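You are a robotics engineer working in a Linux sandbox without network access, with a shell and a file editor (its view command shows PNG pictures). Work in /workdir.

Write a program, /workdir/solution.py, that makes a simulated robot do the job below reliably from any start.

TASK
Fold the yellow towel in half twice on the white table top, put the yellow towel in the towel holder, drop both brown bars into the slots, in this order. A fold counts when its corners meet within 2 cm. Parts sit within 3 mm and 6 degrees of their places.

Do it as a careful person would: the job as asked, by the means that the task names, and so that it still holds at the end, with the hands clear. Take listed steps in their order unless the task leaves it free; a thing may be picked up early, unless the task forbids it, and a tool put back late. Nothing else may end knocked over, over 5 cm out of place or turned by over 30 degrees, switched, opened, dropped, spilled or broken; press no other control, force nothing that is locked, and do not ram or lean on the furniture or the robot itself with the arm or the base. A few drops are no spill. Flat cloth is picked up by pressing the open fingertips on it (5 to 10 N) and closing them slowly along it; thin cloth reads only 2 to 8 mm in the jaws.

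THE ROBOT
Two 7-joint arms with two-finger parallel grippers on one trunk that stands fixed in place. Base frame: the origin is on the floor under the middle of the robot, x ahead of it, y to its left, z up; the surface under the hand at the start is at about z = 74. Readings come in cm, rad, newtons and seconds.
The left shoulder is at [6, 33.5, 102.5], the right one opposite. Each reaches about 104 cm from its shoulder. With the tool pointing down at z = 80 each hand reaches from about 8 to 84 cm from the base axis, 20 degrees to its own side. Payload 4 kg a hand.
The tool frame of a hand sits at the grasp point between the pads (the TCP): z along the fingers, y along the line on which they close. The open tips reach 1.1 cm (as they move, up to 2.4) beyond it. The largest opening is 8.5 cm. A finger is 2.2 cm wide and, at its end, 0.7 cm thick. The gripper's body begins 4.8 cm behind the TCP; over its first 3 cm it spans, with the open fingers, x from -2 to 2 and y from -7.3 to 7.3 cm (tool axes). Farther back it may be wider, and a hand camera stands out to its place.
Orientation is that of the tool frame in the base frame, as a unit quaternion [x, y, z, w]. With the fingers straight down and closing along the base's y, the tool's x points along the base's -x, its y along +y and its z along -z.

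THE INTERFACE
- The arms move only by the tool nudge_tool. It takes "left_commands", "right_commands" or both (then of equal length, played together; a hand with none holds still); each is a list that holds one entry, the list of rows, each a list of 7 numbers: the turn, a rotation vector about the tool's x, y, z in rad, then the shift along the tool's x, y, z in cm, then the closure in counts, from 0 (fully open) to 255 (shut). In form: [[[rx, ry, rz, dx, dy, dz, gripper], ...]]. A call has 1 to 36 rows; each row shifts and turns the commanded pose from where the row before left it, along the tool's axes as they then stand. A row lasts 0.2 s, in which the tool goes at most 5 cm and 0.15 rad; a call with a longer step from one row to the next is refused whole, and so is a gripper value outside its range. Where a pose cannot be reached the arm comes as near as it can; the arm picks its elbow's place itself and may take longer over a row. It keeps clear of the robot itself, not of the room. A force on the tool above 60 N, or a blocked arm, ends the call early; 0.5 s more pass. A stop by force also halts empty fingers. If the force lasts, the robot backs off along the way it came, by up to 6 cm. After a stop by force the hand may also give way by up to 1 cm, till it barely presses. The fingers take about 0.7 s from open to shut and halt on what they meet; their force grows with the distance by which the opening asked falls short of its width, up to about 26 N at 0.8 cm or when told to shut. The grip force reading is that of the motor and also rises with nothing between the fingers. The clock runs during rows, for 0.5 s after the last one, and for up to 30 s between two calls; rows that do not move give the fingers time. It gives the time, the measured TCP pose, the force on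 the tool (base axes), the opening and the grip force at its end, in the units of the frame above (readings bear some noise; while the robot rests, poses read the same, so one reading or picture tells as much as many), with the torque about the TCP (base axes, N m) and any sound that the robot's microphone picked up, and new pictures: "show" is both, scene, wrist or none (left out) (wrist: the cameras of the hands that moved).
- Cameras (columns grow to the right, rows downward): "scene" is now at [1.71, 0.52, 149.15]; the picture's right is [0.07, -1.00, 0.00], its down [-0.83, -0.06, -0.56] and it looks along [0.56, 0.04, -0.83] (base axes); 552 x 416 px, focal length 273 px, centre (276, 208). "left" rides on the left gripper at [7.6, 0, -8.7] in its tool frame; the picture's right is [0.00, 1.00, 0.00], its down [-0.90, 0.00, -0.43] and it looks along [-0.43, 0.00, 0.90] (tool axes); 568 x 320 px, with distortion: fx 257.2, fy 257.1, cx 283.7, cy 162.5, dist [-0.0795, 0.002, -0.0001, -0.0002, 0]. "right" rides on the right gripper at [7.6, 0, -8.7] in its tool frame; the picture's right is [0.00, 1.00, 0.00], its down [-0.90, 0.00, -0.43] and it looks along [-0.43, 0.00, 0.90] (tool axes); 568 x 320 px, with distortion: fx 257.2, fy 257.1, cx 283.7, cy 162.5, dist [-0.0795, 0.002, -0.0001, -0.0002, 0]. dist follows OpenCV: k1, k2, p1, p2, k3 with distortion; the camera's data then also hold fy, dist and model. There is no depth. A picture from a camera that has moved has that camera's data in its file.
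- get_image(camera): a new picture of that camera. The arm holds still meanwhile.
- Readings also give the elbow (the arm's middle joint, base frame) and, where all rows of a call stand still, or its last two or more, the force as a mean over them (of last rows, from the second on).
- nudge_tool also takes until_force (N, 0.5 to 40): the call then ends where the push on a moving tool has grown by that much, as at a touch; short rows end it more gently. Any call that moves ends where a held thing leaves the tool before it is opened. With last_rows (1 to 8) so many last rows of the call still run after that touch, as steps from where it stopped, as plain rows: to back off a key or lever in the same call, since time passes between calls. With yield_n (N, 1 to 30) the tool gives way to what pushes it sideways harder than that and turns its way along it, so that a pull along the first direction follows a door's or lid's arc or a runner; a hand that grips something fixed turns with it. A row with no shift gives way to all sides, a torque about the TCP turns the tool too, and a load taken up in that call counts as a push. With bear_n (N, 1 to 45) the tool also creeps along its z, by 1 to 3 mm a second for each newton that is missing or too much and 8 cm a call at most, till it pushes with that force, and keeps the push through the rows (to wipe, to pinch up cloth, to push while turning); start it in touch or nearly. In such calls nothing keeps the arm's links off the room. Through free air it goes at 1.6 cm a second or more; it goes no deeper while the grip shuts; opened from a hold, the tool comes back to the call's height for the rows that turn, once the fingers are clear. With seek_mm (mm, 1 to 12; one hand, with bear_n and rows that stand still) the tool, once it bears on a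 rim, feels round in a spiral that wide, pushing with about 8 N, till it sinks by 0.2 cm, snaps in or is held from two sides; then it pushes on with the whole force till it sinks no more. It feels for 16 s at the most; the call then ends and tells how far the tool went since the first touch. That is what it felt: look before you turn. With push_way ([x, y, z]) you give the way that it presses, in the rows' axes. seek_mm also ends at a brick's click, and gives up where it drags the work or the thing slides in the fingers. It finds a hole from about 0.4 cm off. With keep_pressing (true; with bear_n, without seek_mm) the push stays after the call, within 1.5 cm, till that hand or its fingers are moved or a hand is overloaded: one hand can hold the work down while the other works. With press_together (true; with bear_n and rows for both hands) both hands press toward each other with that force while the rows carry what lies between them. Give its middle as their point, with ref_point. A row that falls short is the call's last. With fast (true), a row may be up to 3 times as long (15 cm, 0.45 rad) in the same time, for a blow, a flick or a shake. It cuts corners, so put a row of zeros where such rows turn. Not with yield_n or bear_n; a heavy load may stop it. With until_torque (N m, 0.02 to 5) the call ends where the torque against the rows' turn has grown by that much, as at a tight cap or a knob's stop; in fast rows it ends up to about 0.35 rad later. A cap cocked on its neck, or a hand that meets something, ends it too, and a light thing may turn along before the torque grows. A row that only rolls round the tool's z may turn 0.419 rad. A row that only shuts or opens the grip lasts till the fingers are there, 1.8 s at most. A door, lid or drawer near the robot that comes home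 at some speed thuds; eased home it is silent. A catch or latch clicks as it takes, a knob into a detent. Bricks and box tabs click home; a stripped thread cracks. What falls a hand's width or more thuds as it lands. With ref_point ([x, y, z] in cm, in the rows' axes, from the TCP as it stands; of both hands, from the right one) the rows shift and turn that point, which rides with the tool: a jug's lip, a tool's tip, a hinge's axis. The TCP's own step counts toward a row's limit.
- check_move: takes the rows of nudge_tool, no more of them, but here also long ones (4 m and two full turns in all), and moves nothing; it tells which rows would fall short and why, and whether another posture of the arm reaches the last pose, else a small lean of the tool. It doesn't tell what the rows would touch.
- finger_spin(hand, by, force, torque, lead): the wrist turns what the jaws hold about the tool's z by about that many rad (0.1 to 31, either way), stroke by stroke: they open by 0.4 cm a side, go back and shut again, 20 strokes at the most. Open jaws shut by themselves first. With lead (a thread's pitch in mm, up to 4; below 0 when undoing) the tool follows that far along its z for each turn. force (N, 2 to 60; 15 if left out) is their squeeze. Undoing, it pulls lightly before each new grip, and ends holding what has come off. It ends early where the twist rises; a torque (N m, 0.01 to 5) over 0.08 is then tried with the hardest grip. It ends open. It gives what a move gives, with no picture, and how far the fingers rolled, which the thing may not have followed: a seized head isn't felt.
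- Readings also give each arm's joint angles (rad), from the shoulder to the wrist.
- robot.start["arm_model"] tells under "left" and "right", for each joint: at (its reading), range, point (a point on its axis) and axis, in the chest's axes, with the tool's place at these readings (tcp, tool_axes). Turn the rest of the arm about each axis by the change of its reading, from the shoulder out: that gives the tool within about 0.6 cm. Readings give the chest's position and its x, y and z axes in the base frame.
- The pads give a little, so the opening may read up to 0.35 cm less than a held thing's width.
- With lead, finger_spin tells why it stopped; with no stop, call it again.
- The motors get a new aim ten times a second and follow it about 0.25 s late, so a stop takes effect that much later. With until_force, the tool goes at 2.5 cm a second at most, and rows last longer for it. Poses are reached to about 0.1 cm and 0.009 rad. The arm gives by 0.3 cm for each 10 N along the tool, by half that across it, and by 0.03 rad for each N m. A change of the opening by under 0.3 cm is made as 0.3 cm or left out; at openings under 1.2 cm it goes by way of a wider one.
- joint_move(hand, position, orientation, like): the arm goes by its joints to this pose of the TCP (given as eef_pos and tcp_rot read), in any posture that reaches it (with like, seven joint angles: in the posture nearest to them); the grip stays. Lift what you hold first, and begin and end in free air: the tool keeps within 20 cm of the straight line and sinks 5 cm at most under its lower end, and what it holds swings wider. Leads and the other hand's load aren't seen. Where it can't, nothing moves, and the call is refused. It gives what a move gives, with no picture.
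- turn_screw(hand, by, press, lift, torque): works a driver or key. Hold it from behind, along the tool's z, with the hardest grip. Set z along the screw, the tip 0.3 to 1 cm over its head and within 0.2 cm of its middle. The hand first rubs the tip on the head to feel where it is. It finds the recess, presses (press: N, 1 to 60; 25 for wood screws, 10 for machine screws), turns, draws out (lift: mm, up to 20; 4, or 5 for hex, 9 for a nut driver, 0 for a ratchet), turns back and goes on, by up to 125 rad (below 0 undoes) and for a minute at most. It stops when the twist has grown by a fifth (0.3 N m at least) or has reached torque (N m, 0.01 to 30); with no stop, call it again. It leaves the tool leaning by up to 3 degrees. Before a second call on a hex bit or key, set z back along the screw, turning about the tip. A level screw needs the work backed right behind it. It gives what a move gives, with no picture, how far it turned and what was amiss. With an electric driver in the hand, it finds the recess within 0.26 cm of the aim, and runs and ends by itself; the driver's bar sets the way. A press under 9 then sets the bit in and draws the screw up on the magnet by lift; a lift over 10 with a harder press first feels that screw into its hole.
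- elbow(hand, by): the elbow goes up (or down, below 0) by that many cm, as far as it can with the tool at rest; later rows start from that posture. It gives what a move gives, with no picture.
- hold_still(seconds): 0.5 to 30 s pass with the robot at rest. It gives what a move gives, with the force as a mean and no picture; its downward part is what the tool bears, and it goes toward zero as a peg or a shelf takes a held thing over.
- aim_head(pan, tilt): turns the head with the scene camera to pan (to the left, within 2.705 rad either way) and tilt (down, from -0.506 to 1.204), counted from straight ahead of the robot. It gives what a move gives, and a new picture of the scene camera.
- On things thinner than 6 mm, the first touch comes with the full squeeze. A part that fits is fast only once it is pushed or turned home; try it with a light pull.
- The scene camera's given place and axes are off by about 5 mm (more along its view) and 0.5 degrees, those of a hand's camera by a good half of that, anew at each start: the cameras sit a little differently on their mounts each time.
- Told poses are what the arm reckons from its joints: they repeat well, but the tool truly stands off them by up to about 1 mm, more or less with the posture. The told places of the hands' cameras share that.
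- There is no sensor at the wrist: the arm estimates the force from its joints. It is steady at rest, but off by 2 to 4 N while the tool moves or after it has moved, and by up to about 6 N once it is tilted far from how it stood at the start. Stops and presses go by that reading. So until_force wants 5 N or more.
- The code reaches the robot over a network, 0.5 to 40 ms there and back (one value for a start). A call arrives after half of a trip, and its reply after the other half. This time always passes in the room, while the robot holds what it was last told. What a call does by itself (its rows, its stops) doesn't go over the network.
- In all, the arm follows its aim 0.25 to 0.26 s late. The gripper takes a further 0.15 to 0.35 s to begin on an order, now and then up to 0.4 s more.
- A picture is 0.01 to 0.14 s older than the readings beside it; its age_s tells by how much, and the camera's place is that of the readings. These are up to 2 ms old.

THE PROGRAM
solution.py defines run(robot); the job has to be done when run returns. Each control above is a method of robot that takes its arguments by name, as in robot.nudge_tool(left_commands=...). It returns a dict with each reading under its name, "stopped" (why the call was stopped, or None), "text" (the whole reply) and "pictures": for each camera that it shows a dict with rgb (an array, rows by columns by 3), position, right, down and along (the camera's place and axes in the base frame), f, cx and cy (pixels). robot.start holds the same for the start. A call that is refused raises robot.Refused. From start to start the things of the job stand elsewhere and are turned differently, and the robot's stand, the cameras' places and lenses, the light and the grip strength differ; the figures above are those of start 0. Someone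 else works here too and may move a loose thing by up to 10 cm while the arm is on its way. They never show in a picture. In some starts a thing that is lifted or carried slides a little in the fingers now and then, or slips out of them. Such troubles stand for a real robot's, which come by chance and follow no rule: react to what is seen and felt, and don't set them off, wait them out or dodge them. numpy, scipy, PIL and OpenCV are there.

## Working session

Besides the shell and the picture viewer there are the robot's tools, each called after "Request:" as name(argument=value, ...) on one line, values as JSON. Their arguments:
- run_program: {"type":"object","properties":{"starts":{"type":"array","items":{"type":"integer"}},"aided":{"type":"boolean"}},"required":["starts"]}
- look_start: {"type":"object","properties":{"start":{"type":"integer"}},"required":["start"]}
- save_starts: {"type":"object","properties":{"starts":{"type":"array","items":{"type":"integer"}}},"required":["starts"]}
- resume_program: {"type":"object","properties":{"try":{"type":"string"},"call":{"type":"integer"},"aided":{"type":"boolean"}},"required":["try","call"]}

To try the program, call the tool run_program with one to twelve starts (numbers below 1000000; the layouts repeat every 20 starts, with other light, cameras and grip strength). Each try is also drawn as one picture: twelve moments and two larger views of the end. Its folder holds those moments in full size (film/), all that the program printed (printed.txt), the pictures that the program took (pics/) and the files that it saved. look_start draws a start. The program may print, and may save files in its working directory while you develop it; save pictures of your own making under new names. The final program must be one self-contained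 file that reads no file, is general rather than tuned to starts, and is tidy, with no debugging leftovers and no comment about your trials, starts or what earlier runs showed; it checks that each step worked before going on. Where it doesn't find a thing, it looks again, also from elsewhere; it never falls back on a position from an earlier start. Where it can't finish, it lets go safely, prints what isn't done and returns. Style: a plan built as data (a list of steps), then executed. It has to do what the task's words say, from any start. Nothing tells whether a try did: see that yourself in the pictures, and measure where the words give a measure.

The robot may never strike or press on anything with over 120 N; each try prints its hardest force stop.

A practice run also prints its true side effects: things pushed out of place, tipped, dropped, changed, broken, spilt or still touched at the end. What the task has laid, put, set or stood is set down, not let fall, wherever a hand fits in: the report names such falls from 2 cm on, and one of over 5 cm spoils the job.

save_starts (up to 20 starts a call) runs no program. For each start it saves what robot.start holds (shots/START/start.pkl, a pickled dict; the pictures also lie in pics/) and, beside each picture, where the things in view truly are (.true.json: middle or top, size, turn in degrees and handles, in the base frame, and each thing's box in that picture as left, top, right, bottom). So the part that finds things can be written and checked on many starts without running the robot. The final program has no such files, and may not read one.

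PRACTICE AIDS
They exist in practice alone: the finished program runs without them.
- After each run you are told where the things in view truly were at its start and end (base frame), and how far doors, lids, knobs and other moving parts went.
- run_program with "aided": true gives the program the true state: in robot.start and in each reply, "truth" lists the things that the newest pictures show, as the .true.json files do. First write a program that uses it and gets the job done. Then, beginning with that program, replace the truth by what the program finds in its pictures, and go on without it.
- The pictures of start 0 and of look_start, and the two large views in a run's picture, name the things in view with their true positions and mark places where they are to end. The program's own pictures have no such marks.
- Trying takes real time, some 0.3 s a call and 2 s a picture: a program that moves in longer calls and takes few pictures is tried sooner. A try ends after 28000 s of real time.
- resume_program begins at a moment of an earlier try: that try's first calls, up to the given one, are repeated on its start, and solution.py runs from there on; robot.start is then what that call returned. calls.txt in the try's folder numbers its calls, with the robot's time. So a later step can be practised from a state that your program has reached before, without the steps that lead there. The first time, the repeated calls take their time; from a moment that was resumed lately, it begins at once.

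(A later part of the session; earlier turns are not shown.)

```bash
cd /workdir && cat src/z_dbg.py src/x12.py src/x13.py src/x14.py src/x15.py src/r1.py t17.py mkres2.py show.py
```

```text
# ---- debug wrapper
import pickle, sys, traceback
LOG=open('log.txt','w'); HIST=[]; TR={}; NP=[0]; TAG=['']
def log(*a): _print(*a,file=LOG,flush=True)
def f2(v,n=2): return str(np.round(np.array(v,float),n).tolist()).replace(' ','')
class Spy:
    def __init__(s,r): s.r=r; s.start=r.start; s.Refused=r.Refused; s.n=0; s.note(r.start)
    def note(s,r):
        if r.get('pictures') and r.get('truth'):
            seen={}
            for t in r['truth']:
                if 'centre' in t: seen.setdefault(t['name'],{})[tuple(t['centre'])]=t
            TR.update({k:list(v.values()) for k,v in seen.items()})
    def __getattr__(s,name):
        def call(**k):
            r=getattr(s.r,name)(**k); s.n+=1; s.note(r)
            HIST.append(dict(n=s.n,tag=TAG[0],name=name,kw={a:b for a,b in k.items()},r={a:b for a,b in r.items() if a!='pictures'},pic={c:{a:b for a,b in p.items() if a!='rgb'} for c,p in (r.get('pictures') or {}).items()}))
            if r.get('stopped'): log('   #%d STOP'%s.n,r['stopped'][:110])
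            for l in r.get('text','').split('\n'):
                if 'out of reach' in l: log('   #%d'%s.n,l[:150])
            return r
        return call
def wrap(name,after):
    f=globals()[name]
    def g(*a,**k):
        r=f(*a,**k)
        try: after(r,*a,**k)
        except Exception as e: log('   dbg error',name,repr(e))
        return r
    globals()[name]=g
def spread():
    c=np.array(TR['yellow towel'][0]['own_corners']); return c,np.linalg.norm(c[:,None]-c[None],axis=2)
def _towel(r,job,*a):
    c,d=spread(); o=np.array(TR['yellow towel'][0]['corners'])
    log(' #%d towel'%SPY.n,'sides',f2(side_lengths(r),1),'mid-err',f2((r.mean(0)-o.mean(0))[:2],1),'own',f2(c[[3,2,1]]-c[0],1),'F1 %.1f %.1f M %.1f'%(d[0,3],d[1,2],d.max()),'top',TR['yellow towel'][0]['top_z'])
def _holder(r,job,*a):
    t=TR['towel holder'][0]; r=job.holder
    log(' #%d holder'%SPY.n,f2((r.middle-t['centre'])[:2]),'%.2f'%np.degrees(r.angle),t['yaw'],f2(t['centre'][:2],1))
def _bar(r,job,hand,g):
    b,rolled=r; t=min(TR['holder bar'],key=lambda t:apart(t['centre'],b.middle))
    log(' #%d bar'%SPY.n,hand,f2(np.array(t['centre'])-at(job.holder.middle,0),1),'err',f2(b.middle+Z-t['centre']),'%.1f'%((np.degrees(b.angle)-t['yaw']+90)%180-90),'slope %.0f'%np.degrees(b.slope),'tilt',t['tilt'],'ROLLED'*int(rolled))
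def _cloth(r,rig,*a):
    rig.robot.get_image(camera='right'); log('   #%d gaps'%SPY.n,rig.gap('left'),rig.gap('right'),rig.state['left_grasp_force'],rig.state['right_grasp_force'])
def _stowed(r,job):
    c,d=spread(); log(' #%d stowed'%SPY.n,r,'M %.1f'%d.max(),'mid',f2((np.array(TR['yellow towel'][0]['centre'])-TR['towel holder'][0]['centre'])[:2],1),'top',TR['yellow towel'][0]['top_z'])
def _hang(r,rig,*a):
    rig.robot.get_image(camera='right'); c,d=spread(); log('   #%d hang'%SPY.n,f2(c[[3,2,1]]-c[0],1),'gaps',rig.gap('left'),rig.gap('right'),rig.state['left_grasp_force'],rig.state['right_grasp_force'])
wrap('lift',_hang)
wrap('measure_towel',_towel); wrap('look_at_holder',_holder); wrap('line_up',_holder); wrap('locate_bar',_bar); wrap('finish_pinch',_cloth); wrap('stowed',_stowed)
PLAN=[s._replace(check=stowed) if s.name.startswith('put') else s for s in PLAN]
_run=run; _attempt=attempt
def attempt(job,step):
    TAG[0]=step.name; log('#%d t=%.0f'%(SPY.n,job.rig.state['t']),step.name); ok=_attempt(job,step)
    if step.action is survey and ok: m=job.rig.mounts['left']; log('  mount',f2(np.degrees(m[:3])),f2(m[3:])); _holder(0,job)
    pickle.dump(HIST,open('hist.pkl','wb')); return ok
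_print=print
def print(*a): log('  PRINT',*a); _print(*a)
def run(robot):
    global SPY
    SPY=Spy(robot)
    try: _run(SPY)
    except Exception: log(traceback.format_exc()); raise
    finally:
        pickle.dump(HIST,open('hist.pkl','wb'))
        away(robot)
def away(robot):
    try:
        r=Rig(robot); r.state=robot.hold_still(seconds=0.5); r.seat('right',np.array([30,-65.,100]),-QUARTER); r.seat('right',np.array([3,-78.,92]),-QUARTER)
        robot.get_image(camera='right'); robot.aim_head(pan=2.0,tilt=-0.4)
    except Exception as e: log('end',e)
PLAN=[s._replace(tries=1) if i else s for i,s in enumerate(PLAN[:4])]+PLAN[-1:]
_run12=run
def run(robot):
    import zlib
    k=zlib.crc32(repr(list(robot.start['left_eef_pos'])+list(robot.start['right_eef_pos'])).encode())%len(VARS); log('VAR',VARS[k]); exec(VARS[k],globals()); _run12(robot)
def peek(rig,w):
    rig.robot.get_image(camera='right'); c,d=spread(); log('   #%d'%SPY.n,w,f2(c[[3,2,1]]-c[0],1),'top',TR['yellow towel'][0]['top_z'],'g',rig.gap('left'),rig.gap('right'))
_release=release
def release(rig,opening):
    peek(rig,'end'); _release(rig,opening)
def run(robot):
    job,name=resumed(robot); log('VAR',STAGES,VAR); exec(VAR,globals())
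    try:
        if '1' in STAGES: TAG[0]='fold'; fold_once(job)
        if '2' in STAGES: TAG[0]='fold again'; fold_twice(job)
        if '3' in STAGES: TAG[0]='put'; stow_towel(job); stowed(job)
        else: measure_towel(job,int(max(STAGES)))
    except (Trouble,robot.Refused) as e: log('trouble',e)
    pickle.dump(HIST,open('hist.pkl','wb')); away(robot)
def held_line(rig):
    l,r=rig.tip('left'),rig.tip('right'); return Place(at((l+r)/2,TABLE),heading(l-r))
def fold_twice(job):
    rig=job.rig; line=held_line(rig); peek(rig,'peek')
    for z in (0.6,1.2,2,3,4.5,7,11,16):
        rig.move(SECOND_GRIP.poses(line,TABLE+0.2+z),1.6); peek(rig,'peek')
        c,_=spread(); log('      peek len',f2(np.linalg.norm(c-rig.tip('right'),axis=1)[[0,3,2,1]],1))
    raise Trouble('x')
def held_line(rig):
    l,r=rig.tip('left'),rig.tip('right'); return Place(at((l+r)/2,TABLE),heading(l-r))
PULL=2.0; TZ=4; TF=6
def fold_once(job):
    rig=job.rig; line=held_line(rig); grip=FIRST_GRIP; peek(rig,'peek')
    rig.move(grip.poses(line,TABLE+TZ),1.5); peek(rig,'peek')
    w=lambda d: grip._replace(spans=(grip.spans[0]+d/2,grip.spans[1]-d/2))
    F=[rig.state[h+'_force'] for h in HANDS]; log('  peek F',F)
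    rig.follow([w(PULL*s).poses(line,TABLE+TZ) for s in steps(20)],until_force=TF)
    d=np.linalg.norm(rig.tip('left')-rig.tip('right'))-26.2; log('  peek pulled %.2f'%d,[rig.state[h+'_force'] for h in HANDS]); peek(rig,'peek')
    grip=w(d-0.15)
    rig.follow([grip.poses(line,TABLE+z) for z in np.linspace(TZ+2,24,9)]); peek(rig,'hang'); job.towel=job.bench
    lay_down(rig,grip,Place(at(line.middle,TABLE+24),line.angle),FIRST_LAY,job.bench,X)
ARM={'left': {'at': [-0.06318, 0.40527, -0.49951, 1.37776, 0.19164, 1.40639, 2.70735], 'range': [[-3.05433, 3.05433], [-2.19911, 2.19911], [-3.05433, 3.05433], [0.03491, 2.53073], [-3.05433, 3.05433], [-2.04204, 2.04204], [-3.05433, 3.05433]], 'point': [[6.0, 33.0, -12.84], [5.97, 33.54, 0.0], [14.2, 34.7, 19.33], [22.24, 34.64, 38.79], [40.65, 25.43, 35.5], [50.13, 21.03, 33.77], [50.12, 20.99, 17.03]], 'axis': [[0.0, 0.0, -1.0], [-0.0631, 0.998, 0.0], [0.3935, 0.0249, 0.919], [0.3839, 0.9039, -0.1888], [0.8953, -0.4144, -0.1634], [0.4199, 0.9076, -0.0009], [-0.0002, -0.0009, -1.0]], 'slides': [False, False, False, False, False, False, False], 'tcp': [50.12, 20.98, 2.82], 'tool_axes': [[-1.0, -0.001, 0.0002], [-0.001, 1.0, -0.0009], [-0.0002, -0.0009, -1.0]]}, 'right': {'at': [-0.25901, 0.54926, -0.87441, 1.48074, 0.42848, 1.30952, 2.48727], 'range': [[-3.05433, 3.05433], [-2.19911, 2.19911], [-3.05433, 3.05433], [0.03491, 2.53073], [-3.05433, 3.05433], [-2.04204, 2.04204], [-3.05433, 3.05433]], 'point': [[6.0, -33.0, -12.84], [5.86, -33.52, 0.0], [16.32, -36.95, 17.94], [26.64, -39.26, 36.14], [42.34, -26.52, 31.04], [50.46, -20.29, 28.32], [50.48, -20.28, 11.58]], 'axis': [[0.0, 0.0, 1.0], [0.2562, 0.9666, 0.0], [-0.5047, 0.1337, -0.8529], [-0.4682, 0.7877, 0.4005], [-0.7678, -0.587, 0.2569], [-0.6076, 0.7943, -0.0011], [-0.0019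, -0.0001, 1.0]], 'slides': [False, False, False, False, False, False, False], 'tcp': [50.51, -20.28, -2.63], 'tool_axes': [[-1.0, 0.0014, -0.0019], [0.0014, 1.0, 0.0001], [0.0019, 0.0001, -1.0]]}}
CHEST=[-0.02, -0.01, 102.49]
STATES={'061_33:55': ([58.77, -0.06, 76.62, 113.7], [-0.00559, 0.00297, 0.00157, -0.11, 0.05, 0.03], [49.0, 30.5], 0.05, [49.6, 0.2, 74.4]), '061_49:55': ([58.9, 0.04, 76.62, 110.7], [0.00209, 0.00122, 0.0007, 0.27, 0.09, 0.38], [44.0, 30.5], 0.1, [49.5, -0.1, 74.4]), '061_45:31': ([63.24, 3.51, 76.61, 54.2], [-0.00122, 0.00593, 0.00559, -0.04, 0.16, 0.22], [49.0, 40.5], 0.03, [49.8, 3.6, 74.2]), '061_50:31': ([62.42, -9.46, 76.54, 54.9], [-0.00611, 0.00209, 0.00052, -0.04, -0.15, -0.12], [49.0, 25.5], 0.07, [49.2, -10.1, 74.1]), '061_33:43': ([55.46, 2.98, 96.06, 91.5], [-0.00559, 0.00297, 0.00157, -0.11, 0.05, 0.03], [49.0, 30.5], 0.05, [49.4, 0.1, 74.2]), '061_49:43': ([55.46, 3.03, 96.06, 89.8], [0.00209, 0.00122, 0.0007, 0.27, 0.09, 0.38], [44.0, 30.5], 0.1, [49.3, -0.1, 74.2]), '061_32:67': ([57.98, 15.19, 96.08, 132.7], [-0.00489, -0.0014, -0.00384, 0.11, 0.1, 0.46], [54.0, 40.5], 0.19, [51.6, 13.1, 74.4]), '061_36:67': ([55.48, 9.93, 96.09, 145.7], [0.00105, 0.0007, -0.0014, 0.18, 0.17, -0.2], [44.0, 35.5], -0.05, [49.3, 7.9, 74.4]), '061_38:67': ([51.39, 15.18, 96.08, 138.8], [-0.00297, 0.00436, -0.0075, 0.11, -0.25, 0.72], [39.0, 40.5], 0.09, [45.2, 13.1, 74.4]), '061_45:67': ([55.48, 15.11, 96.09, 137.9], [-0.00122, 0.00593, 0.00559, -0.04, 0.16, 0.22], [49.0, 40.5], 0.03, [49.2, 12.6, 74.4])}
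def resumed(robot):
    global SPY
    robot.start.setdefault('arm_model',ARM); robot.start.setdefault('chest position',CHEST)
    SPY=Spy(robot); job=Job(SPY)
    name=min(STATES,key=lambda k:np.linalg.norm(np.array(STATES[k][0][:3])-robot.start['left_eef_pos'])); _,m,h,a,t=STATES[name]
    job.rig.mounts['left']=np.array(m); job.holder=Place(at(h,TABLE),np.radians(a)); job.towel=at(t,TABLE)
    job.bench=at(job.holder.middle+[np.clip(50-h[0],-1.5,7),-30.5,0],TABLE); log(name); return job,name

import sys,pickle,glob,numpy as np
from t14 import tw,tip
def M(e): return np.linalg.norm(e[:,None]-e[None],axis=2).max()
def f(v): return '['+' '.join('%.1f'%x for x in v)+']'
for run in sys.argv[1:]:
  for d in sorted(glob.glob(f'runs/{run}_start*'),key=lambda d:int(d.split('start')[1])):
    H=pickle.load(open(d+'/hist.pkl','rb')); print(d[5:],open(d+'/log.txt').readline().strip())
    for i,h in enumerate(H):
        k=h['kw']
        if not(k.get('bear_n') and 'left_commands' in k and 'right_commands' in k): continue
        g=[r[6] for r in k['left_commands'][0]]
        if not(g[-1]>250 and g[0]<250): continue
        c=[tw(x['r']) for x in H[:i] if x['pic'] and tw(x['r']) is not None][-1]
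        E=[tw(x['r']) for x in H[i:] if x['pic'] and tw(x['r']) is not None]
        R0,R=H[i-1]['r'],H[i+1]['r']; p,_=tip(R0,'right'); q,_=tip(R0,'left'); u=(q-p)*[1,1,0]; u/=np.linalg.norm(u); n=np.cross([0,0,1],u)
        laid=([e for e in E[1:] if e[:,2].max()<76.5]+[E[0]])[0]; gg='g%.2f/%.2f'%(R['left_finger_gap'],R['right_finger_gap'])
        take=abs((c-p)@n)-abs((E[0]-p)@n)
        if 'again' in h['tag']:
            s='F2 lat R %5.2f/%5.2f L %5.2f in %.1f/%.1f'%((p-(c[0]+c[1])/2)@n,(p-(c[2]+c[3])/2)@n,(q-(c[0]+c[1])/2)@n,(p-(c[0]+c[1])/2)@u,(p-(c[2]+c[3])/2)@u)
            out='y '+f((laid[[3,2,1]]-laid[0])[:,1])+' x '+f((laid[[3,2,1]]-laid[0])[:,0])+' M %.1f'%M(laid)
        elif 'fold' in h['tag']:
            s='F1 lat R %5.2f L %5.2f in %.1f %.1f'%((p-(c[1]+c[2])/2)@n,(q-(c[0]+c[3])/2)@n,(p-(c[1]+c[2])/2)@u,-(q-(c[0]+c[3])/2)@u)
            out='far '+f((laid[3]-laid[0])[:2])+' near '+f((laid[2]-laid[1])[:2])+' skew %.1f'%(laid[1,0]-laid[0,0])
        else:
            s='T  in %s len %s'%(f((p-c)@u),f(abs((c-p)@n)-R0['right_finger_gap']/2)); out='y '+f((laid[[3,2,1]]-laid[0])[:,1])+' x '+f((laid[[3,2,1]]-laid[0])[:,0])+' M %.1f'%M(laid)
        print('   ',s,gg,'take',f(take),out)
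# mkres2.py run_start:call ... -> header with resumed(robot) that restores the job's knowledge
import sys,pickle,re,numpy as np
S=pickle.load(open('shots/0/start.pkl','rb')); T={}
for a in sys.argv[1:]:
    name,n=a.split(':'); r,s=name.split('_'); d=f'runs/{r}_start{s}'; H=pickle.load(open(d+'/hist.pkl','rb')); h=H[int(n)-1]; L=open(d+'/log.txt').read()
    mt=re.search(r'mount (\[.*?\]) (\[.*?\])',L); ho=re.findall(r'holder \[.*?\] (\S+) \S+ (\[.*?\])',L)[-1]
    tw=[t for x in H[:int(n)] for t in x['r'].get('truth',[]) if t['name']=='yellow towel' and 'centre' in t][-1]
    T[a]=(list(h['r']['left_eef_pos'])+[h['r']['t']],np.r_[np.radians(eval(mt[1])),eval(mt[2])].round(5).tolist(),eval(ho[1]),float(ho[0]),tw['centre'])
print('ARM=%r\nCHEST=%r\nSTATES=%r'%(S['arm_model'],S['chest position'],T))
print('''def resumed(robot):
    global SPY
    robot.start.setdefault('arm_model',ARM); robot.start.setdefault('chest position',CHEST)
    SPY=Spy(robot); job=Job(SPY)
    name=min(STATES,key=lambda k:np.linalg.norm(np.array(STATES[k][0][:3])-robot.start['left_eef_pos'])); _,m,h,a,t=STATES[name]
    job.rig.mounts['left']=np.array(m); job.holder=Place(at(h,TABLE),np.radians(a)); job.towel=at(t,TABLE)
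    job.bench=at(job.holder.middle+[np.clip(50-h[0],-1.5,7),-30.5,0],TABLE); log(name); return job,name
''')
# show.py cols scale run:call ...   (picture at or just before that call)
import sys,cv2,numpy as np
from pic import pics
cols=int(sys.argv[1]); sc=float(sys.argv[2]); ims=[]
for a in sys.argv[3:]:
    run,n,*crop=a.split(':'); r,s=run.split('_'); H,P=pics(f'{r}_start{s}'); k=max(x for x in P if x<=int(n)); f=list(P[k]['file'].values())[0]
    im=cv2.imread(f+'.png')
    if crop: x0,y0,x1,y1=map(int,crop[0].split(',')); im=im[y0:y1,x0:x1]
    im=cv2.resize(im,None,fx=sc,fy=sc,interpolation=cv2.INTER_CUBIC if sc>1 else cv2.INTER_AREA); cv2.putText(im,f'{run}:{k}',(3,14),0,0.5,(0,0,255),1); ims.append(im)
h=max(i.shape[0] for i in ims); w=max(i.shape[1] for i in ims); M=np.zeros((-(-len(ims)//cols)*h,cols*w,3),np.uint8)
for k,i in enumerate(ims): M[k//cols*h:k//cols*h+i.shape[0],k%cols*w:k%cols*w+i.shape[1]]=i
cv2.imwrite('/workdir/v/a.png',M)
```

```bash
cd /workdir && python3 t17.py 060 061 063 064; cat t14.py | head -20; ls runs | tail -30 | tr '\n' ' '
```

```text
060_start50 056_50:43
    F2 lat R -0.10/ 0.10 L -0.10 in 2.4/1.7 g0.45/0.47 take [3.0 3.8 3.4 2.8] y [-0.2 -0.3 -0.7] x [0.2 0.3 -0.1] M 0.9
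061_start32 VAR pass
    F1 lat R -0.03 L -0.04 in 1.3 1.5 g0.23/0.32 take [1.7 1.6 1.9 1.7] far [0.4 0.0] near [0.4 0.5] skew 0.1
    F2 lat R  0.14/-0.11 L  0.14 in 2.3/1.9 g0.32/0.48 take [3.1 3.3 3.1 3.0] y [0.2 -0.5 -1.3] x [0.2 0.2 -0.2] M 1.6
    T  in [1.5 1.7 1.3 1.3] len [7.2 5.9 6.7 7.4] g0.69/0.60 take [0.4 -1.3 -1.2 -1.1] y [1.6 1.5 1.2] x [0.8 0.7 0.5] M 1.8
061_start33 VAR pass
    F1 lat R -0.17 L -0.12 in 1.5 1.4 g0.23/0.47 take [2.0 1.5 1.8 1.6] far [0.7 0.0] near [0.5 0.3] skew -0.2
    F2 lat R  0.04/-0.12 L  0.04 in 2.1/1.5 g0.47/0.52 take [3.2 3.2 3.1 2.4] y [1.5 0.1 -1.2] x [3.7 0.9 0.1] M 4.5
061_start34 VAR FIRST_GAP=8.0; FIRST_LAY=FIRST_LAY._replace(hang=17.2,tilts_last=(30,30),low=1.2,release=2.4)
    F1 lat R -0.32 L -0.20 in 1.4 1.5 g0.39/0.48 take [3.9 3.5 4.2 3.7] far [0.4 -0.9] near [1.2 -0.6] skew 1.0
061_start35 VAR FIRST_GAP=8.0; FIRST_LAY=FIRST_LAY._replace(hang=17.2,tilts_last=(30,30),low=1.2,release=2.4)
    F1 lat R  0.05 L  0.02 in 1.4 1.7 g0.40/0.43 take [3.8 3.3 4.4 3.8] far [0.3 -0.2] near [0.5 0.1] skew 0.4
    F2 lat R -0.02/ 0.04 L -0.02 in 2.0/1.6 g0.20/0.65 take [3.0 3.7 3.4 2.9] y [0.1 -0.4 -1.3] x [0.3 0.2 -0.2] M 1.5
061_start36 VAR pass
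    F1 lat R -0.29 L -0.24 in 1.4 1.6 g0.50/0.25 take [1.8 1.6 1.7 1.6] far [0.3 -0.1] near [0.6 0.4] skew 0.0
    F2 lat R  0.14/-0.01 L  0.14 in 2.2/1.8 g0.61/0.47 take [3.0 3.2 3.1 2.7] y [0.1 -0.2 -1.0] x [0.2 0.7 0.2] M 1.1
    T  in [1.5 1.3 0.8 1.3] len [7.3 6.3 7.1 7.4] g0.79/1.08 take [0.3 0.1 0.1 0.1] y [0.6 0.5 1.2] x [0.2 0.2 0.3] M 1.3
061_start37 VAR FIRST_GAP=8.0; FIRST_LAY=FIRST_LAY._replace(hang=17.2,tilts_last=(30,30),low=1.2,release=2.4)
    F1 lat R  0.11 L -0.09 in 1.6 1.4 g0.44/0.44 take [4.7 3.5 4.2 3.6] far [1.7 -0.2] near [1.5 0.1] skew -1.2
061_start38 VAR pass
    F1 lat R -0.21 L -0.03 in 1.4 1.6 g0.24/0.24 take [1.7 1.6 1.8 1.6] far [0.5 0.0] near [0.5 0.5] skew 0.2
    F2 lat R  0.16/-0.09 L  0.16 in 2.1/1.6 g0.53/0.59 take [2.9 3.3 3.3 2.8] y [0.4 -0.1 -0.7] x [0.6 0.8 0.3] M 1.2
    T  in [2.0 1.6 1.2 1.4] len [6.8 6.1 6.7 7.2] g0.94/0.66 take [0.2 -1.0 -0.9 -1.1] y [1.8 1.6 1.2] x [1.1 1.0 0.8] M 2.1
061_start39 VAR FIRST_GAP=8.0; FIRST_LAY=FIRST_LAY._replace(hang=17.2,tilts_last=(30,30),low=1.2,release=2.4)
    F1 lat R -0.04 L -0.02 in 1.5 1.5 g0.39/0.39 take [3.4 4.0 3.6 3.3] far [0.3 -0.2] near [0.9 0.2] skew 0.2
    F2 lat R  0.12/ 0.12 L  0.12 in 2.2/1.6 g0.48/0.53 take [3.0 3.2 3.2 2.9] y [0.1 -0.5 -1.3] x [0.7 1.5 0.7] M 1.6
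    T  in [1.5 0.8 -0.0 0.8] len [7.3 6.0 6.7 7.4] g0.85/0.69 take [0.2 -0.2 -0.2 0.1] y [-0.1 -0.1 -1.1] x [0.9 1.5 1.4] M 1.8
061_start44 VAR FIRST_GAP=8.0; FIRST_LAY=FIRST_LAY._replace(hang=17.2,tilts_last=(30,30),low=1.2,release=2.4)
    F1 lat R -0.15 L -0.23 in 1.4 1.5 g0.48/0.38 take [3.7 3.4 3.9 3.8] far [2.1 -1.9] near [0.5 -0.1] skew -0.9
061_start45 VAR pass
    F1 lat R -0.01 L  0.10 in 1.6 1.5 g0.25/0.25 take [1.7 1.7 2.4 1.7] far [0.9 0.4] near [0.3 0.7] skew 1.7
    F2 lat R  0.40/-0.12 L  0.40 in 2.4/1.8 g0.43/0.76 take [3.5 3.4 3.2 3.1] y [1.3 1.2 0.5] x [1.1 0.7 0.1] M 1.7
    T  in [2.2 2.1 1.6 1.2] len [5.9 6.4 7.1 7.2] g0.94/0.72 take [0.6 0.5 0.5 0.5] y [1.5 0.7 0.2] x [0.8 -0.5 -1.0] M 2.3
061_start49 VAR pass
    F1 lat R -0.01 L -0.07 in 1.6 1.4 g0.23/0.23 take [1.8 1.5 1.8 1.7] far [0.5 0.0] near [0.3 0.3] skew 0.1
    F2 lat R  0.20/ 0.05 L  0.20 in 2.4/2.0 g0.47/0.47 take [3.2 3.2 3.2 3.0] y [2.7 -0.2 -0.8] x [2.2 0.5 0.2] M 4.0
061_start50 VAR pass
    F1 lat R  0.01 L -0.08 in 1.5 1.6 g0.25/0.47 take [1.8 1.7 2.5 1.6] far [0.5 -1.4] near [1.7 -0.9] skew -0.2
    F2 lat R  0.12/ 1.26 L  0.12 in 2.1/1.0 g0.35/1.07 take [3.2 3.3 3.4 2.8] y [-0.4 -0.2 -0.2] x [1.1 1.9 0.4] M 2.6
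    T  in [1.9 1.5 -0.0 0.8] len [6.7 6.5 6.5 6.3] g1.07/0.80 take [0.0 0.2 -1.3 -0.2] y [-0.1 1.4 -0.2] x [0.9 1.6 -0.2] M 2.4
063_start32 061_32:67
    T  in [1.7 1.9 1.5 1.5] len [7.0 5.7 6.5 7.2] g0.71/0.64 take [0.2 -0.2 -0.2 -0.4] y [1.5 1.4 0.8] x [0.7 0.9 0.6] M 1.7
064_start38 061_38:67
    T  in [1.9 1.5 1.1 1.3] len [6.9 6.2 6.8 7.3] g0.84/0.63 take [0.2 -0.7 -0.6 -0.7] y [1.7 1.3 0.5] x [0.7 0.6 0.6] M 1.8
import sys,pickle,glob,numpy as np
from scipy.spatial.transform import Rotation as Ro
def tw(R):
    t=[t for t in (R.get('truth') or []) if t['name']=='yellow towel' and 'own_corners' in t]
    return np.array(t[0]['own_corners']) if t else None
def depth(g): return 2.4-5.715*(1-np.sqrt(1-(g/11.43-0.1045)**2))
def tip(R,hand):
    M=Ro.from_quat(R[hand+'_tcp_rot']).as_matrix(); return np.array(R[hand+'_eef_pos'])+M[:,2]*depth(R[hand+'_finger_gap']),M
def row(d,c,R,e):
    u=np.cross(c[0]-c[1]+c[3]-c[2],[0,0,1]); u[2]=0; u/=np.linalg.norm(u); n=np.cross([0,0,1],u)
    s=d[5:].ljust(12); top,bot=(c[0]+c[1])/2,(c[2]+c[3])/2
    p,M=tip(R,'right'); q,_=tip(R,'left')
    s+=' R lat top %5.2f bot %5.2f in top %.1f bot %.1f g%.2f | L lat %5.2f in %.1f g%.2f'%((p-top)@n,(p-bot)@n,(p-top)@u,(p-bot)@u,R['right_finger_gap'],(q-top)@n,(q-top)@u,R['left_finger_gap'])
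    D=np.linalg.norm(e[:,None]-e[None],axis=2)
    s+=' | F1 %.1f %.1f => y(c3,c2,c1) %s M %.1f'%(np.linalg.norm(c[0]-c[3]),np.linalg.norm(c[1]-c[2]),np.round((e[[3,2,1]]-e[0])[:,1],1),D.max())
    print(s)
for run in (sys.argv[1:] if __name__=="__main__" else []):
  for d in sorted(glob.glob(f'runs/{run}_start*'),key=lambda d:int(d.split('start')[1])):
    try: H=pickle.load(open(d+'/hist.pkl','rb'))
    except Exception as e: continue
056_start35 056_start36 056_start37 056_start38 056_start39 056_start44 056_start45 056_start49 056_start50 057_start44 058_start50 059_start44 060_start50 061_start32 061_start33 061_start34 061_start35 061_start36 061_start37 061_start38 061_start39 061_start44 061_start45 061_start49 061_start50 062_start49 063_start32 064_start38 065_start45 066_start50 
```

```bash
cd /workdir && for r in $(ls runs | cut -c1-3 | sort | uniq -c | awk '$1>=3{print $2}'); do echo "== $r"; python3 t17.py $r 2>/dev/null | grep -h "F1" | awk '{print}' | cut -c5-140; done | tail -75
```

```text
== 004
== 005
== 008
== 009
== 010
== 011
== 012
== 013
== 014
== 015
F1 lat R  0.21 L  0.25 in 1.2 1.3 g0.32/0.40 take [19.9 20.0 20.7 21.1] far [0.4 0.8] near [-0.7 1.2] skew 1.8
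F1 lat R  0.17 L  0.12 in 1.6 0.9 g0.28/0.28 take [20.5 20.2 20.7 20.7] far [0.7 -0.2] near [1.3 0.1] skew -0.2
F1 lat R  0.46 L  0.31 in 1.6 0.9 g0.90/0.27 take [2.5 5.3 3.4 1.7] far [-1.6 -37.5] near [-1.1 -32.7] skew -30.0
F1 lat R  0.38 L  0.30 in 2.5 0.5 g0.27/0.70 take [5.8 1.2 1.4 7.6] far [-0.7 -24.1] near [-0.4 -30.1] skew -29.7
F1 lat R  0.27 L  0.23 in 1.4 1.3 g0.32/0.24 take [19.9 19.6 20.5 20.9] far [0.5 1.0] near [-0.7 1.4] skew 2.2
F1 lat R  0.49 L  0.28 in 1.5 1.0 g0.29/0.25 take [20.2 20.1 19.9 20.3] far [0.7 2.3] near [-2.3 2.5] skew 1.9
F1 lat R  0.19 L  0.23 in 1.5 1.2 g0.27/0.27 take [20.5 20.4 20.7 21.0] far [0.3 0.1] near [0.5 0.6] skew 0.0
== 020
F1 lat R -0.03 L -0.09 in 1.5 1.2 g0.24/0.29 take [1.4 1.6 1.7 1.5] far [0.8 -0.1] near [0.6 0.2] skew 0.0
F1 lat R -2.20 L  1.07 in 1.5 1.4 g0.28/0.25 take [1.7 1.5 3.3 1.4] far [-2.3 -5.6] near [5.1 -5.2] skew -3.4
F1 lat R -0.68 L -0.65 in 1.5 1.5 g0.40/0.19 take [1.7 1.6 3.5 1.4] far [3.2 -0.1] near [2.4 0.1] skew 1.4
F1 lat R -0.15 L -0.23 in 1.8 1.2 g0.28/0.28 take [1.9 1.6 1.7 1.6] far [0.5 -0.3] near [0.9 0.1] skew 0.4
F1 lat R -1.22 L  0.42 in 1.5 1.5 g0.25/0.25 take [1.6 1.4 1.9 1.8] far [0.3 -2.6] near [4.3 -2.1] skew -1.6
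F1 lat R -3.28 L  0.06 in 1.2 1.5 g0.28/0.28 take [2.1 1.5 1.8 1.6] far [0.2 -4.9] near [7.3 -4.4] skew -3.4
F1 lat R -0.09 L -0.25 in 1.7 1.2 g0.23/0.23 take [1.8 1.6 1.8 1.6] far [0.7 0.1] near [0.4 0.3] skew -0.1
F1 lat R  0.01 L  0.05 in 1.4 1.6 g0.24/0.24 take [1.7 1.6 1.8 1.7] far [0.7 0.1] near [0.5 0.4] skew 0.1
F1 lat R -0.40 L -0.43 in 1.4 1.5 g0.32/0.29 take [2.0 2.0 2.5 1.8] far [0.3 0.1] near [0.6 0.3] skew 1.1
F1 lat R  0.27 L  0.35 in 1.5 1.4 g0.30/0.23 take [1.7 2.4 3.6 1.8] far [0.3 0.5] near [-0.4 0.8] skew 2.3
F1 lat R -0.39 L -0.34 in 1.8 1.2 g0.25/0.25 take [2.0 1.6 1.7 1.7] far [0.5 -0.3] near [1.1 0.1] skew 0.2
== 029
F1 lat R  0.09 L -0.10 in 1.7 1.2 g0.44/0.29 take [2.0 1.5 1.9 1.4] far [0.6 0.0] near [0.5 0.4] skew 0.2
F1 lat R -0.18 L -0.14 in 1.5 1.6 g0.28/0.28 take [1.8 1.6 1.7 1.6] far [0.3 -0.1] near [0.5 0.4] skew 0.0
F1 lat R -0.04 L -0.09 in 1.3 1.8 g0.45/0.35 take [1.7 1.6 1.9 1.7] far [0.2 -0.1] near [0.6 0.4] skew -0.1
F1 lat R -0.07 L -0.15 in 1.5 1.4 g0.27/0.27 take [2.0 1.5 1.7 1.6] far [0.6 -0.1] near [0.5 0.3] skew 0.2
F1 lat R -0.08 L -0.04 in 1.5 1.5 g0.27/0.27 take [1.8 1.7 2.7 1.7] far [0.4 -0.6] near [1.1 -0.2] skew 0.0
F1 lat R -0.01 L -0.08 in 1.5 1.5 g0.33/0.33 take [1.7 1.6 2.5 1.7] far [0.3 -0.4] near [0.7 0.0] skew 0.4
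F1 lat R -0.16 L -0.17 in 1.5 1.6 g0.24/0.27 take [1.8 1.6 1.7 1.7] far [0.4 -0.1] near [0.6 0.4] skew -0.1
F1 lat R -0.07 L -0.14 in 1.4 1.4 g0.37/0.30 take [2.1 1.5 1.8 1.4] far [0.7 0.0] near [0.6 0.2] skew -0.1
F1 lat R -0.17 L -0.10 in 1.6 1.4 g0.33/0.29 take [1.7 1.6 1.7 1.7] far [0.4 -0.3] near [0.8 0.2] skew 0.1
F1 lat R -0.09 L -0.29 in 1.6 1.5 g0.28/0.28 take [1.9 1.6 2.5 1.7] far [0.3 -0.5] near [1.2 -0.2] skew 0.3
F1 lat R -0.11 L -0.21 in 1.6 1.6 g0.28/0.28 take [1.8 1.6 1.7 1.6] far [0.3 0.0] near [0.5 0.5] skew 0.2
F1 lat R  0.05 L  0.14 in 1.3 1.6 g0.28/0.28 take [1.6 1.5 1.8 1.8] far [0.4 -0.1] near [0.4 0.3] skew 0.0
== 056
F1 lat R -0.02 L  0.04 in 1.5 1.5 g0.28/0.32 take [1.8 1.6 2.4 1.7] far [0.4 -0.5] near [1.0 -0.2] skew 0.4
F1 lat R -0.02 L -0.12 in 1.4 1.4 g0.31/0.29 take [1.9 1.6 1.9 1.5] far [0.5 0.1] near [0.6 0.5] skew 0.2
F1 lat R -0.23 L -0.28 in 1.3 1.6 g0.23/0.23 take [1.9 1.6 2.0 1.5] far [0.3 -0.1] near [0.8 0.2] skew 0.1
F1 lat R  0.02 L -0.07 in 1.4 1.6 g0.29/0.29 take [1.9 1.5 2.0 1.6] far [0.3 -0.3] near [1.0 0.0] skew 0.0
F1 lat R -0.25 L -0.23 in 1.4 1.5 g0.29/0.29 take [1.9 1.5 1.7 1.5] far [0.2 0.0] near [0.7 0.5] skew 0.2
F1 lat R  0.00 L -0.07 in 1.5 1.4 g0.30/0.22 take [1.9 1.4 1.9 1.5] far [0.2 -0.3] near [1.2 0.1] skew 0.1
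F1 lat R -0.16 L -0.02 in 1.5 1.6 g0.28/0.28 take [1.8 1.5 1.9 1.7] far [0.2 -0.2] near [1.0 0.2] skew -0.2
F1 lat R -0.08 L -0.06 in 1.5 1.5 g0.28/0.28 take [1.8 1.5 1.9 1.6] far [0.4 -0.4] near [1.2 -0.1] skew 0.2
F1 lat R -0.13 L -0.13 in 1.4 1.5 g0.29/0.26 take [1.8 1.6 1.9 1.6] far [0.3 -0.4] near [1.4 0.1] skew 0.4
F1 lat R  0.08 L -0.07 in 1.7 1.5 g0.29/0.29 take [1.9 1.5 1.9 1.6] far [0.1 -0.6] near [1.2 -0.1] skew -0.5
F1 lat R -0.02 L -0.09 in 1.7 1.3 g0.27/0.27 take [2.1 1.5 1.9 1.5] far [0.4 -0.3] near [1.2 0.0] skew 0.2
F1 lat R  0.04 L -0.09 in 1.5 1.5 g0.28/0.28 take [1.8 1.7 1.9 1.6] far [0.2 -0.4] near [1.1 0.0] skew 0.1
== 061
F1 lat R -0.03 L -0.04 in 1.3 1.5 g0.23/0.32 take [1.7 1.6 1.9 1.7] far [0.4 0.0] near [0.4 0.5] skew 0.1
F1 lat R -0.17 L -0.12 in 1.5 1.4 g0.23/0.47 take [2.0 1.5 1.8 1.6] far [0.7 0.0] near [0.5 0.3] skew -0.2
F1 lat R -0.32 L -0.20 in 1.4 1.5 g0.39/0.48 take [3.9 3.5 4.2 3.7] far [0.4 -0.9] near [1.2 -0.6] skew 1.0
F1 lat R  0.05 L  0.02 in 1.4 1.7 g0.40/0.43 take [3.8 3.3 4.4 3.8] far [0.3 -0.2] near [0.5 0.1] skew 0.4
F1 lat R -0.29 L -0.24 in 1.4 1.6 g0.50/0.25 take [1.8 1.6 1.7 1.6] far [0.3 -0.1] near [0.6 0.4] skew 0.0
F1 lat R  0.11 L -0.09 in 1.6 1.4 g0.44/0.44 take [4.7 3.5 4.2 3.6] far [1.7 -0.2] near [1.5 0.1] skew -1.2
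F1 lat R -0.21 L -0.03 in 1.4 1.6 g0.24/0.24 take [1.7 1.6 1.8 1.6] far [0.5 0.0] near [0.5 0.5] skew 0.2
F1 lat R -0.04 L -0.02 in 1.5 1.5 g0.39/0.39 take [3.4 4.0 3.6 3.3] far [0.3 -0.2] near [0.9 0.2] skew 0.2
F1 lat R -0.15 L -0.23 in 1.4 1.5 g0.48/0.38 take [3.7 3.4 3.9 3.8] far [2.1 -1.9] near [0.5 -0.1] skew -0.9
F1 lat R -0.01 L  0.10 in 1.6 1.5 g0.25/0.25 take [1.7 1.7 2.4 1.7] far [0.9 0.4] near [0.3 0.7] skew 1.7
F1 lat R -0.01 L -0.07 in 1.6 1.4 g0.23/0.23 take [1.8 1.5 1.8 1.7] far [0.5 0.0] near [0.3 0.3] skew 0.1
F1 lat R  0.01 L -0.08 in 1.5 1.6 g0.25/0.47 take [1.8 1.7 2.5 1.6] far [0.5 -1.4] near [1.7 -0.9] skew -0.2
```

```bash
cd /workdir && for r in $(ls runs | cut -c1-3 | sort -u); do python3 t17.py $r 2>/dev/null | grep -h " T  in" | sed "s/^   /$r/" | cut -c1-150; done | tail -40
```

```text
020 T  in [1.8 1.8 1.3 1.2] len [10.7 9.7 10.2 10.6] g0.35/0.94 take [0.1 -0.3 -0.3 -0.2] y [0.4 0.4 0.5] x [0.9 0.9 0.7] M 1.0
020 T  in [0.6 0.9 0.2 0.4] len [11.0 8.7 10.5 10.6] g0.72/0.43 take [-0.0 -0.1 -0.2 -0.1] y [0.8 0.2 -0.6] x [0.4 -0.4 -0.2] M 1.6
020 T  in [1.6 1.8 1.2 1.5] len [10.4 9.2 9.8 10.1] g0.92/1.03 take [0.1 -0.1 -0.1 -0.3] y [-3.9 -4.3 -0.7] x [11.7 10.4 1.1] M 12.3
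020 T  in [2.8 1.8 1.8 1.9] len [9.4 10.0 10.6 10.9] g0.95/0.61 take [0.1 0.1 0.1 0.2] y [1.7 1.8 1.7] x [0.7 1.0 1.6] M 2.4
020 T  in [1.3 2.5 1.7 1.5] len [10.8 7.8 9.8 10.9] g0.68/0.44 take [-0.3 -1.1 -1.1 -1.1] y [1.6 1.1 -0.4] x [0.8 0.3 -0.5] M 2.4
029 T  in [1.9 1.7 1.3 1.5] len [10.5 9.7 10.2 10.3] g0.84/1.12 take [0.2 0.1 0.1 0.0] y [0.0 -0.2 -0.7] x [0.2 0.3 0.0] M 1.0
029 T  in [2.1 2.0 1.7 1.9] len [8.7 7.4 8.3 8.6] g0.60/0.71 take [0.4 0.1 0.2 0.5] y [-0.1 -0.5 -0.8] x [0.1 -0.7 -0.7] M 1.2
029 T  in [1.6 1.6 1.1 1.5] len [7.0 5.9 6.7 6.7] g1.09/0.80 take [0.1 -0.0 0.1 -0.0] y [-0.2 -0.3 -0.5] x [0.2 0.3 0.1] M 0.8
029 T  in [2.0 1.8 1.4 1.6] len [10.7 9.6 10.3 10.4] g0.59/1.00 take [0.1 -0.8 -0.8 -0.8] y [1.2 0.8 0.7] x [2.4 0.4 0.2] M 2.7
029 T  in [1.7 1.9 1.0 1.4] len [6.9 4.5 6.8 7.0] g0.69/0.87 take [0.0 -0.2 -0.2 -0.3] y [1.0 0.9 -1.0] x [0.6 0.8 0.2] M 2.1
029 T  in [1.8 1.7 1.3 1.4] len [10.8 9.6 10.5 10.6] g0.57/0.76 take [0.1 0.1 0.2 0.1] y [-0.3 0.2 -0.2] x [0.5 -0.1 -0.1] M 0.8
029 T  in [1.1 0.9 0.5 0.1] len [9.0 8.2 8.8 8.9] g0.37/0.44 take [-0.5 -0.4 -0.3 -0.5] y [-0.2 -0.4 0.7] x [0.3 -1.4 0.1] M 1.9
029 T  in [2.0 1.9 1.7 1.4] len [7.1 6.5 6.8 7.0] g1.08/0.88 take [0.2 0.4 0.3 0.3] y [-0.1 -0.4 -0.5] x [0.5 -0.2 -0.4] M 1.0
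029 T  in [1.9 1.9 1.1 1.7] len [10.6 6.0 7.7 10.7] g0.53/0.53 take [0.9 -0.2 -0.2 -0.2] y [1.2 -1.8 -3.5] x [0.8 1.3 0.6] M 4.7
029 T  in [1.5 1.5 1.1 1.3] len [6.8 5.9 6.5 6.7] g0.85/0.64 take [0.2 -0.2 -0.2 -0.0] y [-0.1 -0.3 -0.3] x [0.1 0.0 -0.3] M 0.8
030 T  in [2.2 2.1 0.6 1.3] len [12.1 11.7 12.5 12.8] g0.27/0.81 take [1.2 1.2 1.5 1.2] y [0.6 -28.8 -28.6] x [0.8 0.9 -0.2] M 29.4
030 T  in [2.3 2.2 1.4 1.8] len [11.9 12.6 12.7 12.2] g0.35/0.27 take [1.0 1.7 1.6 1.2] y [0.0 -29.5 -29.4] x [0.5 -0.9 -1.7] M 29.5
030 T  in [2.3 2.1 1.4 1.8] len [12.5 12.6 12.6 12.5] g0.35/0.35 take [2.9 1.5 1.5 1.6] y [1.2 -28.2 -28.2] x [1.1 1.4 0.8] M 29.4
049 T  in [-23.7 5.5 5.3 -24.0] len [18.9 18.7 18.4 18.6] g0.19/0.19 take [1.9 1.7 2.0 1.5] y [-38.3 -37.5 0.2] x [-1.1 -30.4 -29.9] M 48.3
050 T  in [-25.6 3.6 3.4 -25.9] len [18.9 18.7 18.4 18.6] g0.24/0.35 take [1.8 1.5 2.0 1.5] y [-38.4 -37.6 0.3] x [-0.7 -30.0 -29.9] M 48.5
051 T  in [-23.8 5.4 5.2 -24.1] len [18.9 18.7 18.4 18.6] g0.19/0.27 take [1.8 1.6 3.0 1.5] y [-38.4 -36.6 0.2] x [-1.0 -30.5 -29.9] M 48.2
053 T  in [-23.9 5.3 5.2 -24.1] len [18.8 18.7 18.4 18.6] g0.24/0.19 take [2.1 1.6 1.9 1.6] y [-38.0 -37.4 0.5] x [-0.9 -30.4 -30.0] M 48.3
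054 T  in [-23.9 5.3 5.2 -24.1] len [18.7 18.6 18.6 18.8] g0.27/0.27 take [1.9 1.6 1.9 1.7] y [-38.1 -37.6 0.3] x [-0.7 -30.2 -30.0] M 48.3
055 T  in [-23.8 5.5 5.2 -24.1] len [18.9 18.6 18.5 18.5] g0.20/0.20 take [2.0 1.6 2.0 1.5] y [-38.2 -37.6 0.2] x [-0.6 -30.1 -29.9] M 48.3
056 T  in [1.7 1.4 0.6 1.2] len [7.0 6.2 7.7 7.7] g0.69/0.85 take [0.1 -0.6 -0.5 -0.5] y [1.6 1.5 0.2] x [0.7 0.7 0.6] M 1.8
056 T  in [1.7 1.0 1.0 0.8] len [7.2 6.7 7.3 7.4] g0.65/0.83 take [0.1 0.1 0.0 -0.0] y [1.5 1.5 1.6] x [1.8 1.0 1.0] M 2.4
056 T  in [1.5 1.1 0.8 1.3] len [7.6 6.5 7.5 7.5] g0.85/0.71 take [0.5 0.4 0.6 0.6] y [-0.1 -0.3 0.0] x [0.2 0.4 0.3] M 0.6
056 T  in [1.1 1.2 0.3 0.6] len [7.4 5.8 7.7 7.8] g0.84/0.76 take [0.5 -0.8 -0.7 -0.7] y [1.5 1.3 0.1] x [1.0 1.1 0.2] M 1.8
056 T  in [1.4 1.5 0.2 0.8] len [7.5 5.8 7.9 8.0] g0.78/0.67 take [0.3 -0.4 -0.4 -0.3] y [1.4 1.2 -0.4] x [1.1 1.3 0.3] M 2.0
056 T  in [1.3 1.7 0.8 0.6] len [7.2 5.2 7.3 7.7] g0.59/0.73 take [0.1 -0.4 -0.3 -0.4] y [1.5 1.1 -1.1] x [1.0 0.1 -0.4] M 3.0
056 T  in [1.4 1.2 0.3 0.8] len [7.1 6.2 7.7 7.7] g0.48/0.85 take [0.1 -0.2 -0.2 -0.2] y [1.4 1.4 -0.2] x [1.2 1.3 0.5] M 1.9
056 T  in [1.6 1.7 0.3 1.2] len [7.2 5.2 7.0 7.5] g0.51/1.17 take [-0.1 -0.1 -0.2 -0.3] y [1.6 1.5 0.1] x [0.8 1.7 0.6] M 2.3
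061 T  in [1.5 1.7 1.3 1.3] len [7.2 5.9 6.7 7.4] g0.69/0.60 take [0.4 -1.3 -1.2 -1.1] y [1.6 1.5 1.2] x [0.8 0.7 0.5] M 1.8
061 T  in [1.5 1.3 0.8 1.3] len [7.3 6.3 7.1 7.4] g0.79/1.08 take [0.3 0.1 0.1 0.1] y [0.6 0.5 1.2] x [0.2 0.2 0.3] M 1.3
061 T  in [2.0 1.6 1.2 1.4] len [6.8 6.1 6.7 7.2] g0.94/0.66 take [0.2 -1.0 -0.9 -1.1] y [1.8 1.6 1.2] x [1.1 1.0 0.8] M 2.1
061 T  in [1.5 0.8 -0.0 0.8] len [7.3 6.0 6.7 7.4] g0.85/0.69 take [0.2 -0.2 -0.2 0.1] y [-0.1 -0.1 -1.1] x [0.9 1.5 1.4] M 1.8
061 T  in [2.2 2.1 1.6 1.2] len [5.9 6.4 7.1 7.2] g0.94/0.72 take [0.6 0.5 0.5 0.5] y [1.5 0.7 0.2] x [0.8 -0.5 -1.0] M 2.3
061 T  in [1.9 1.5 -0.0 0.8] len [6.7 6.5 6.5 6.3] g1.07/0.80 take [0.0 0.2 -1.3 -0.2] y [-0.1 1.4 -0.2] x [0.9 1.6 -0.2] M 2.4
063 T  in [1.7 1.9 1.5 1.5] len [7.0 5.7 6.5 7.2] g0.71/0.64 take [0.2 -0.2 -0.2 -0.4] y [1.5 1.4 0.8] x [0.7 0.9 0.6] M 1.7
064 T  in [1.9 1.5 1.1 1.3] len [6.9 6.2 6.8 7.3] g0.84/0.63 take [0.2 -0.7 -0.6 -0.7] y [1.7 1.3 0.5] x [0.7 0.6 0.6] M 1.8
```

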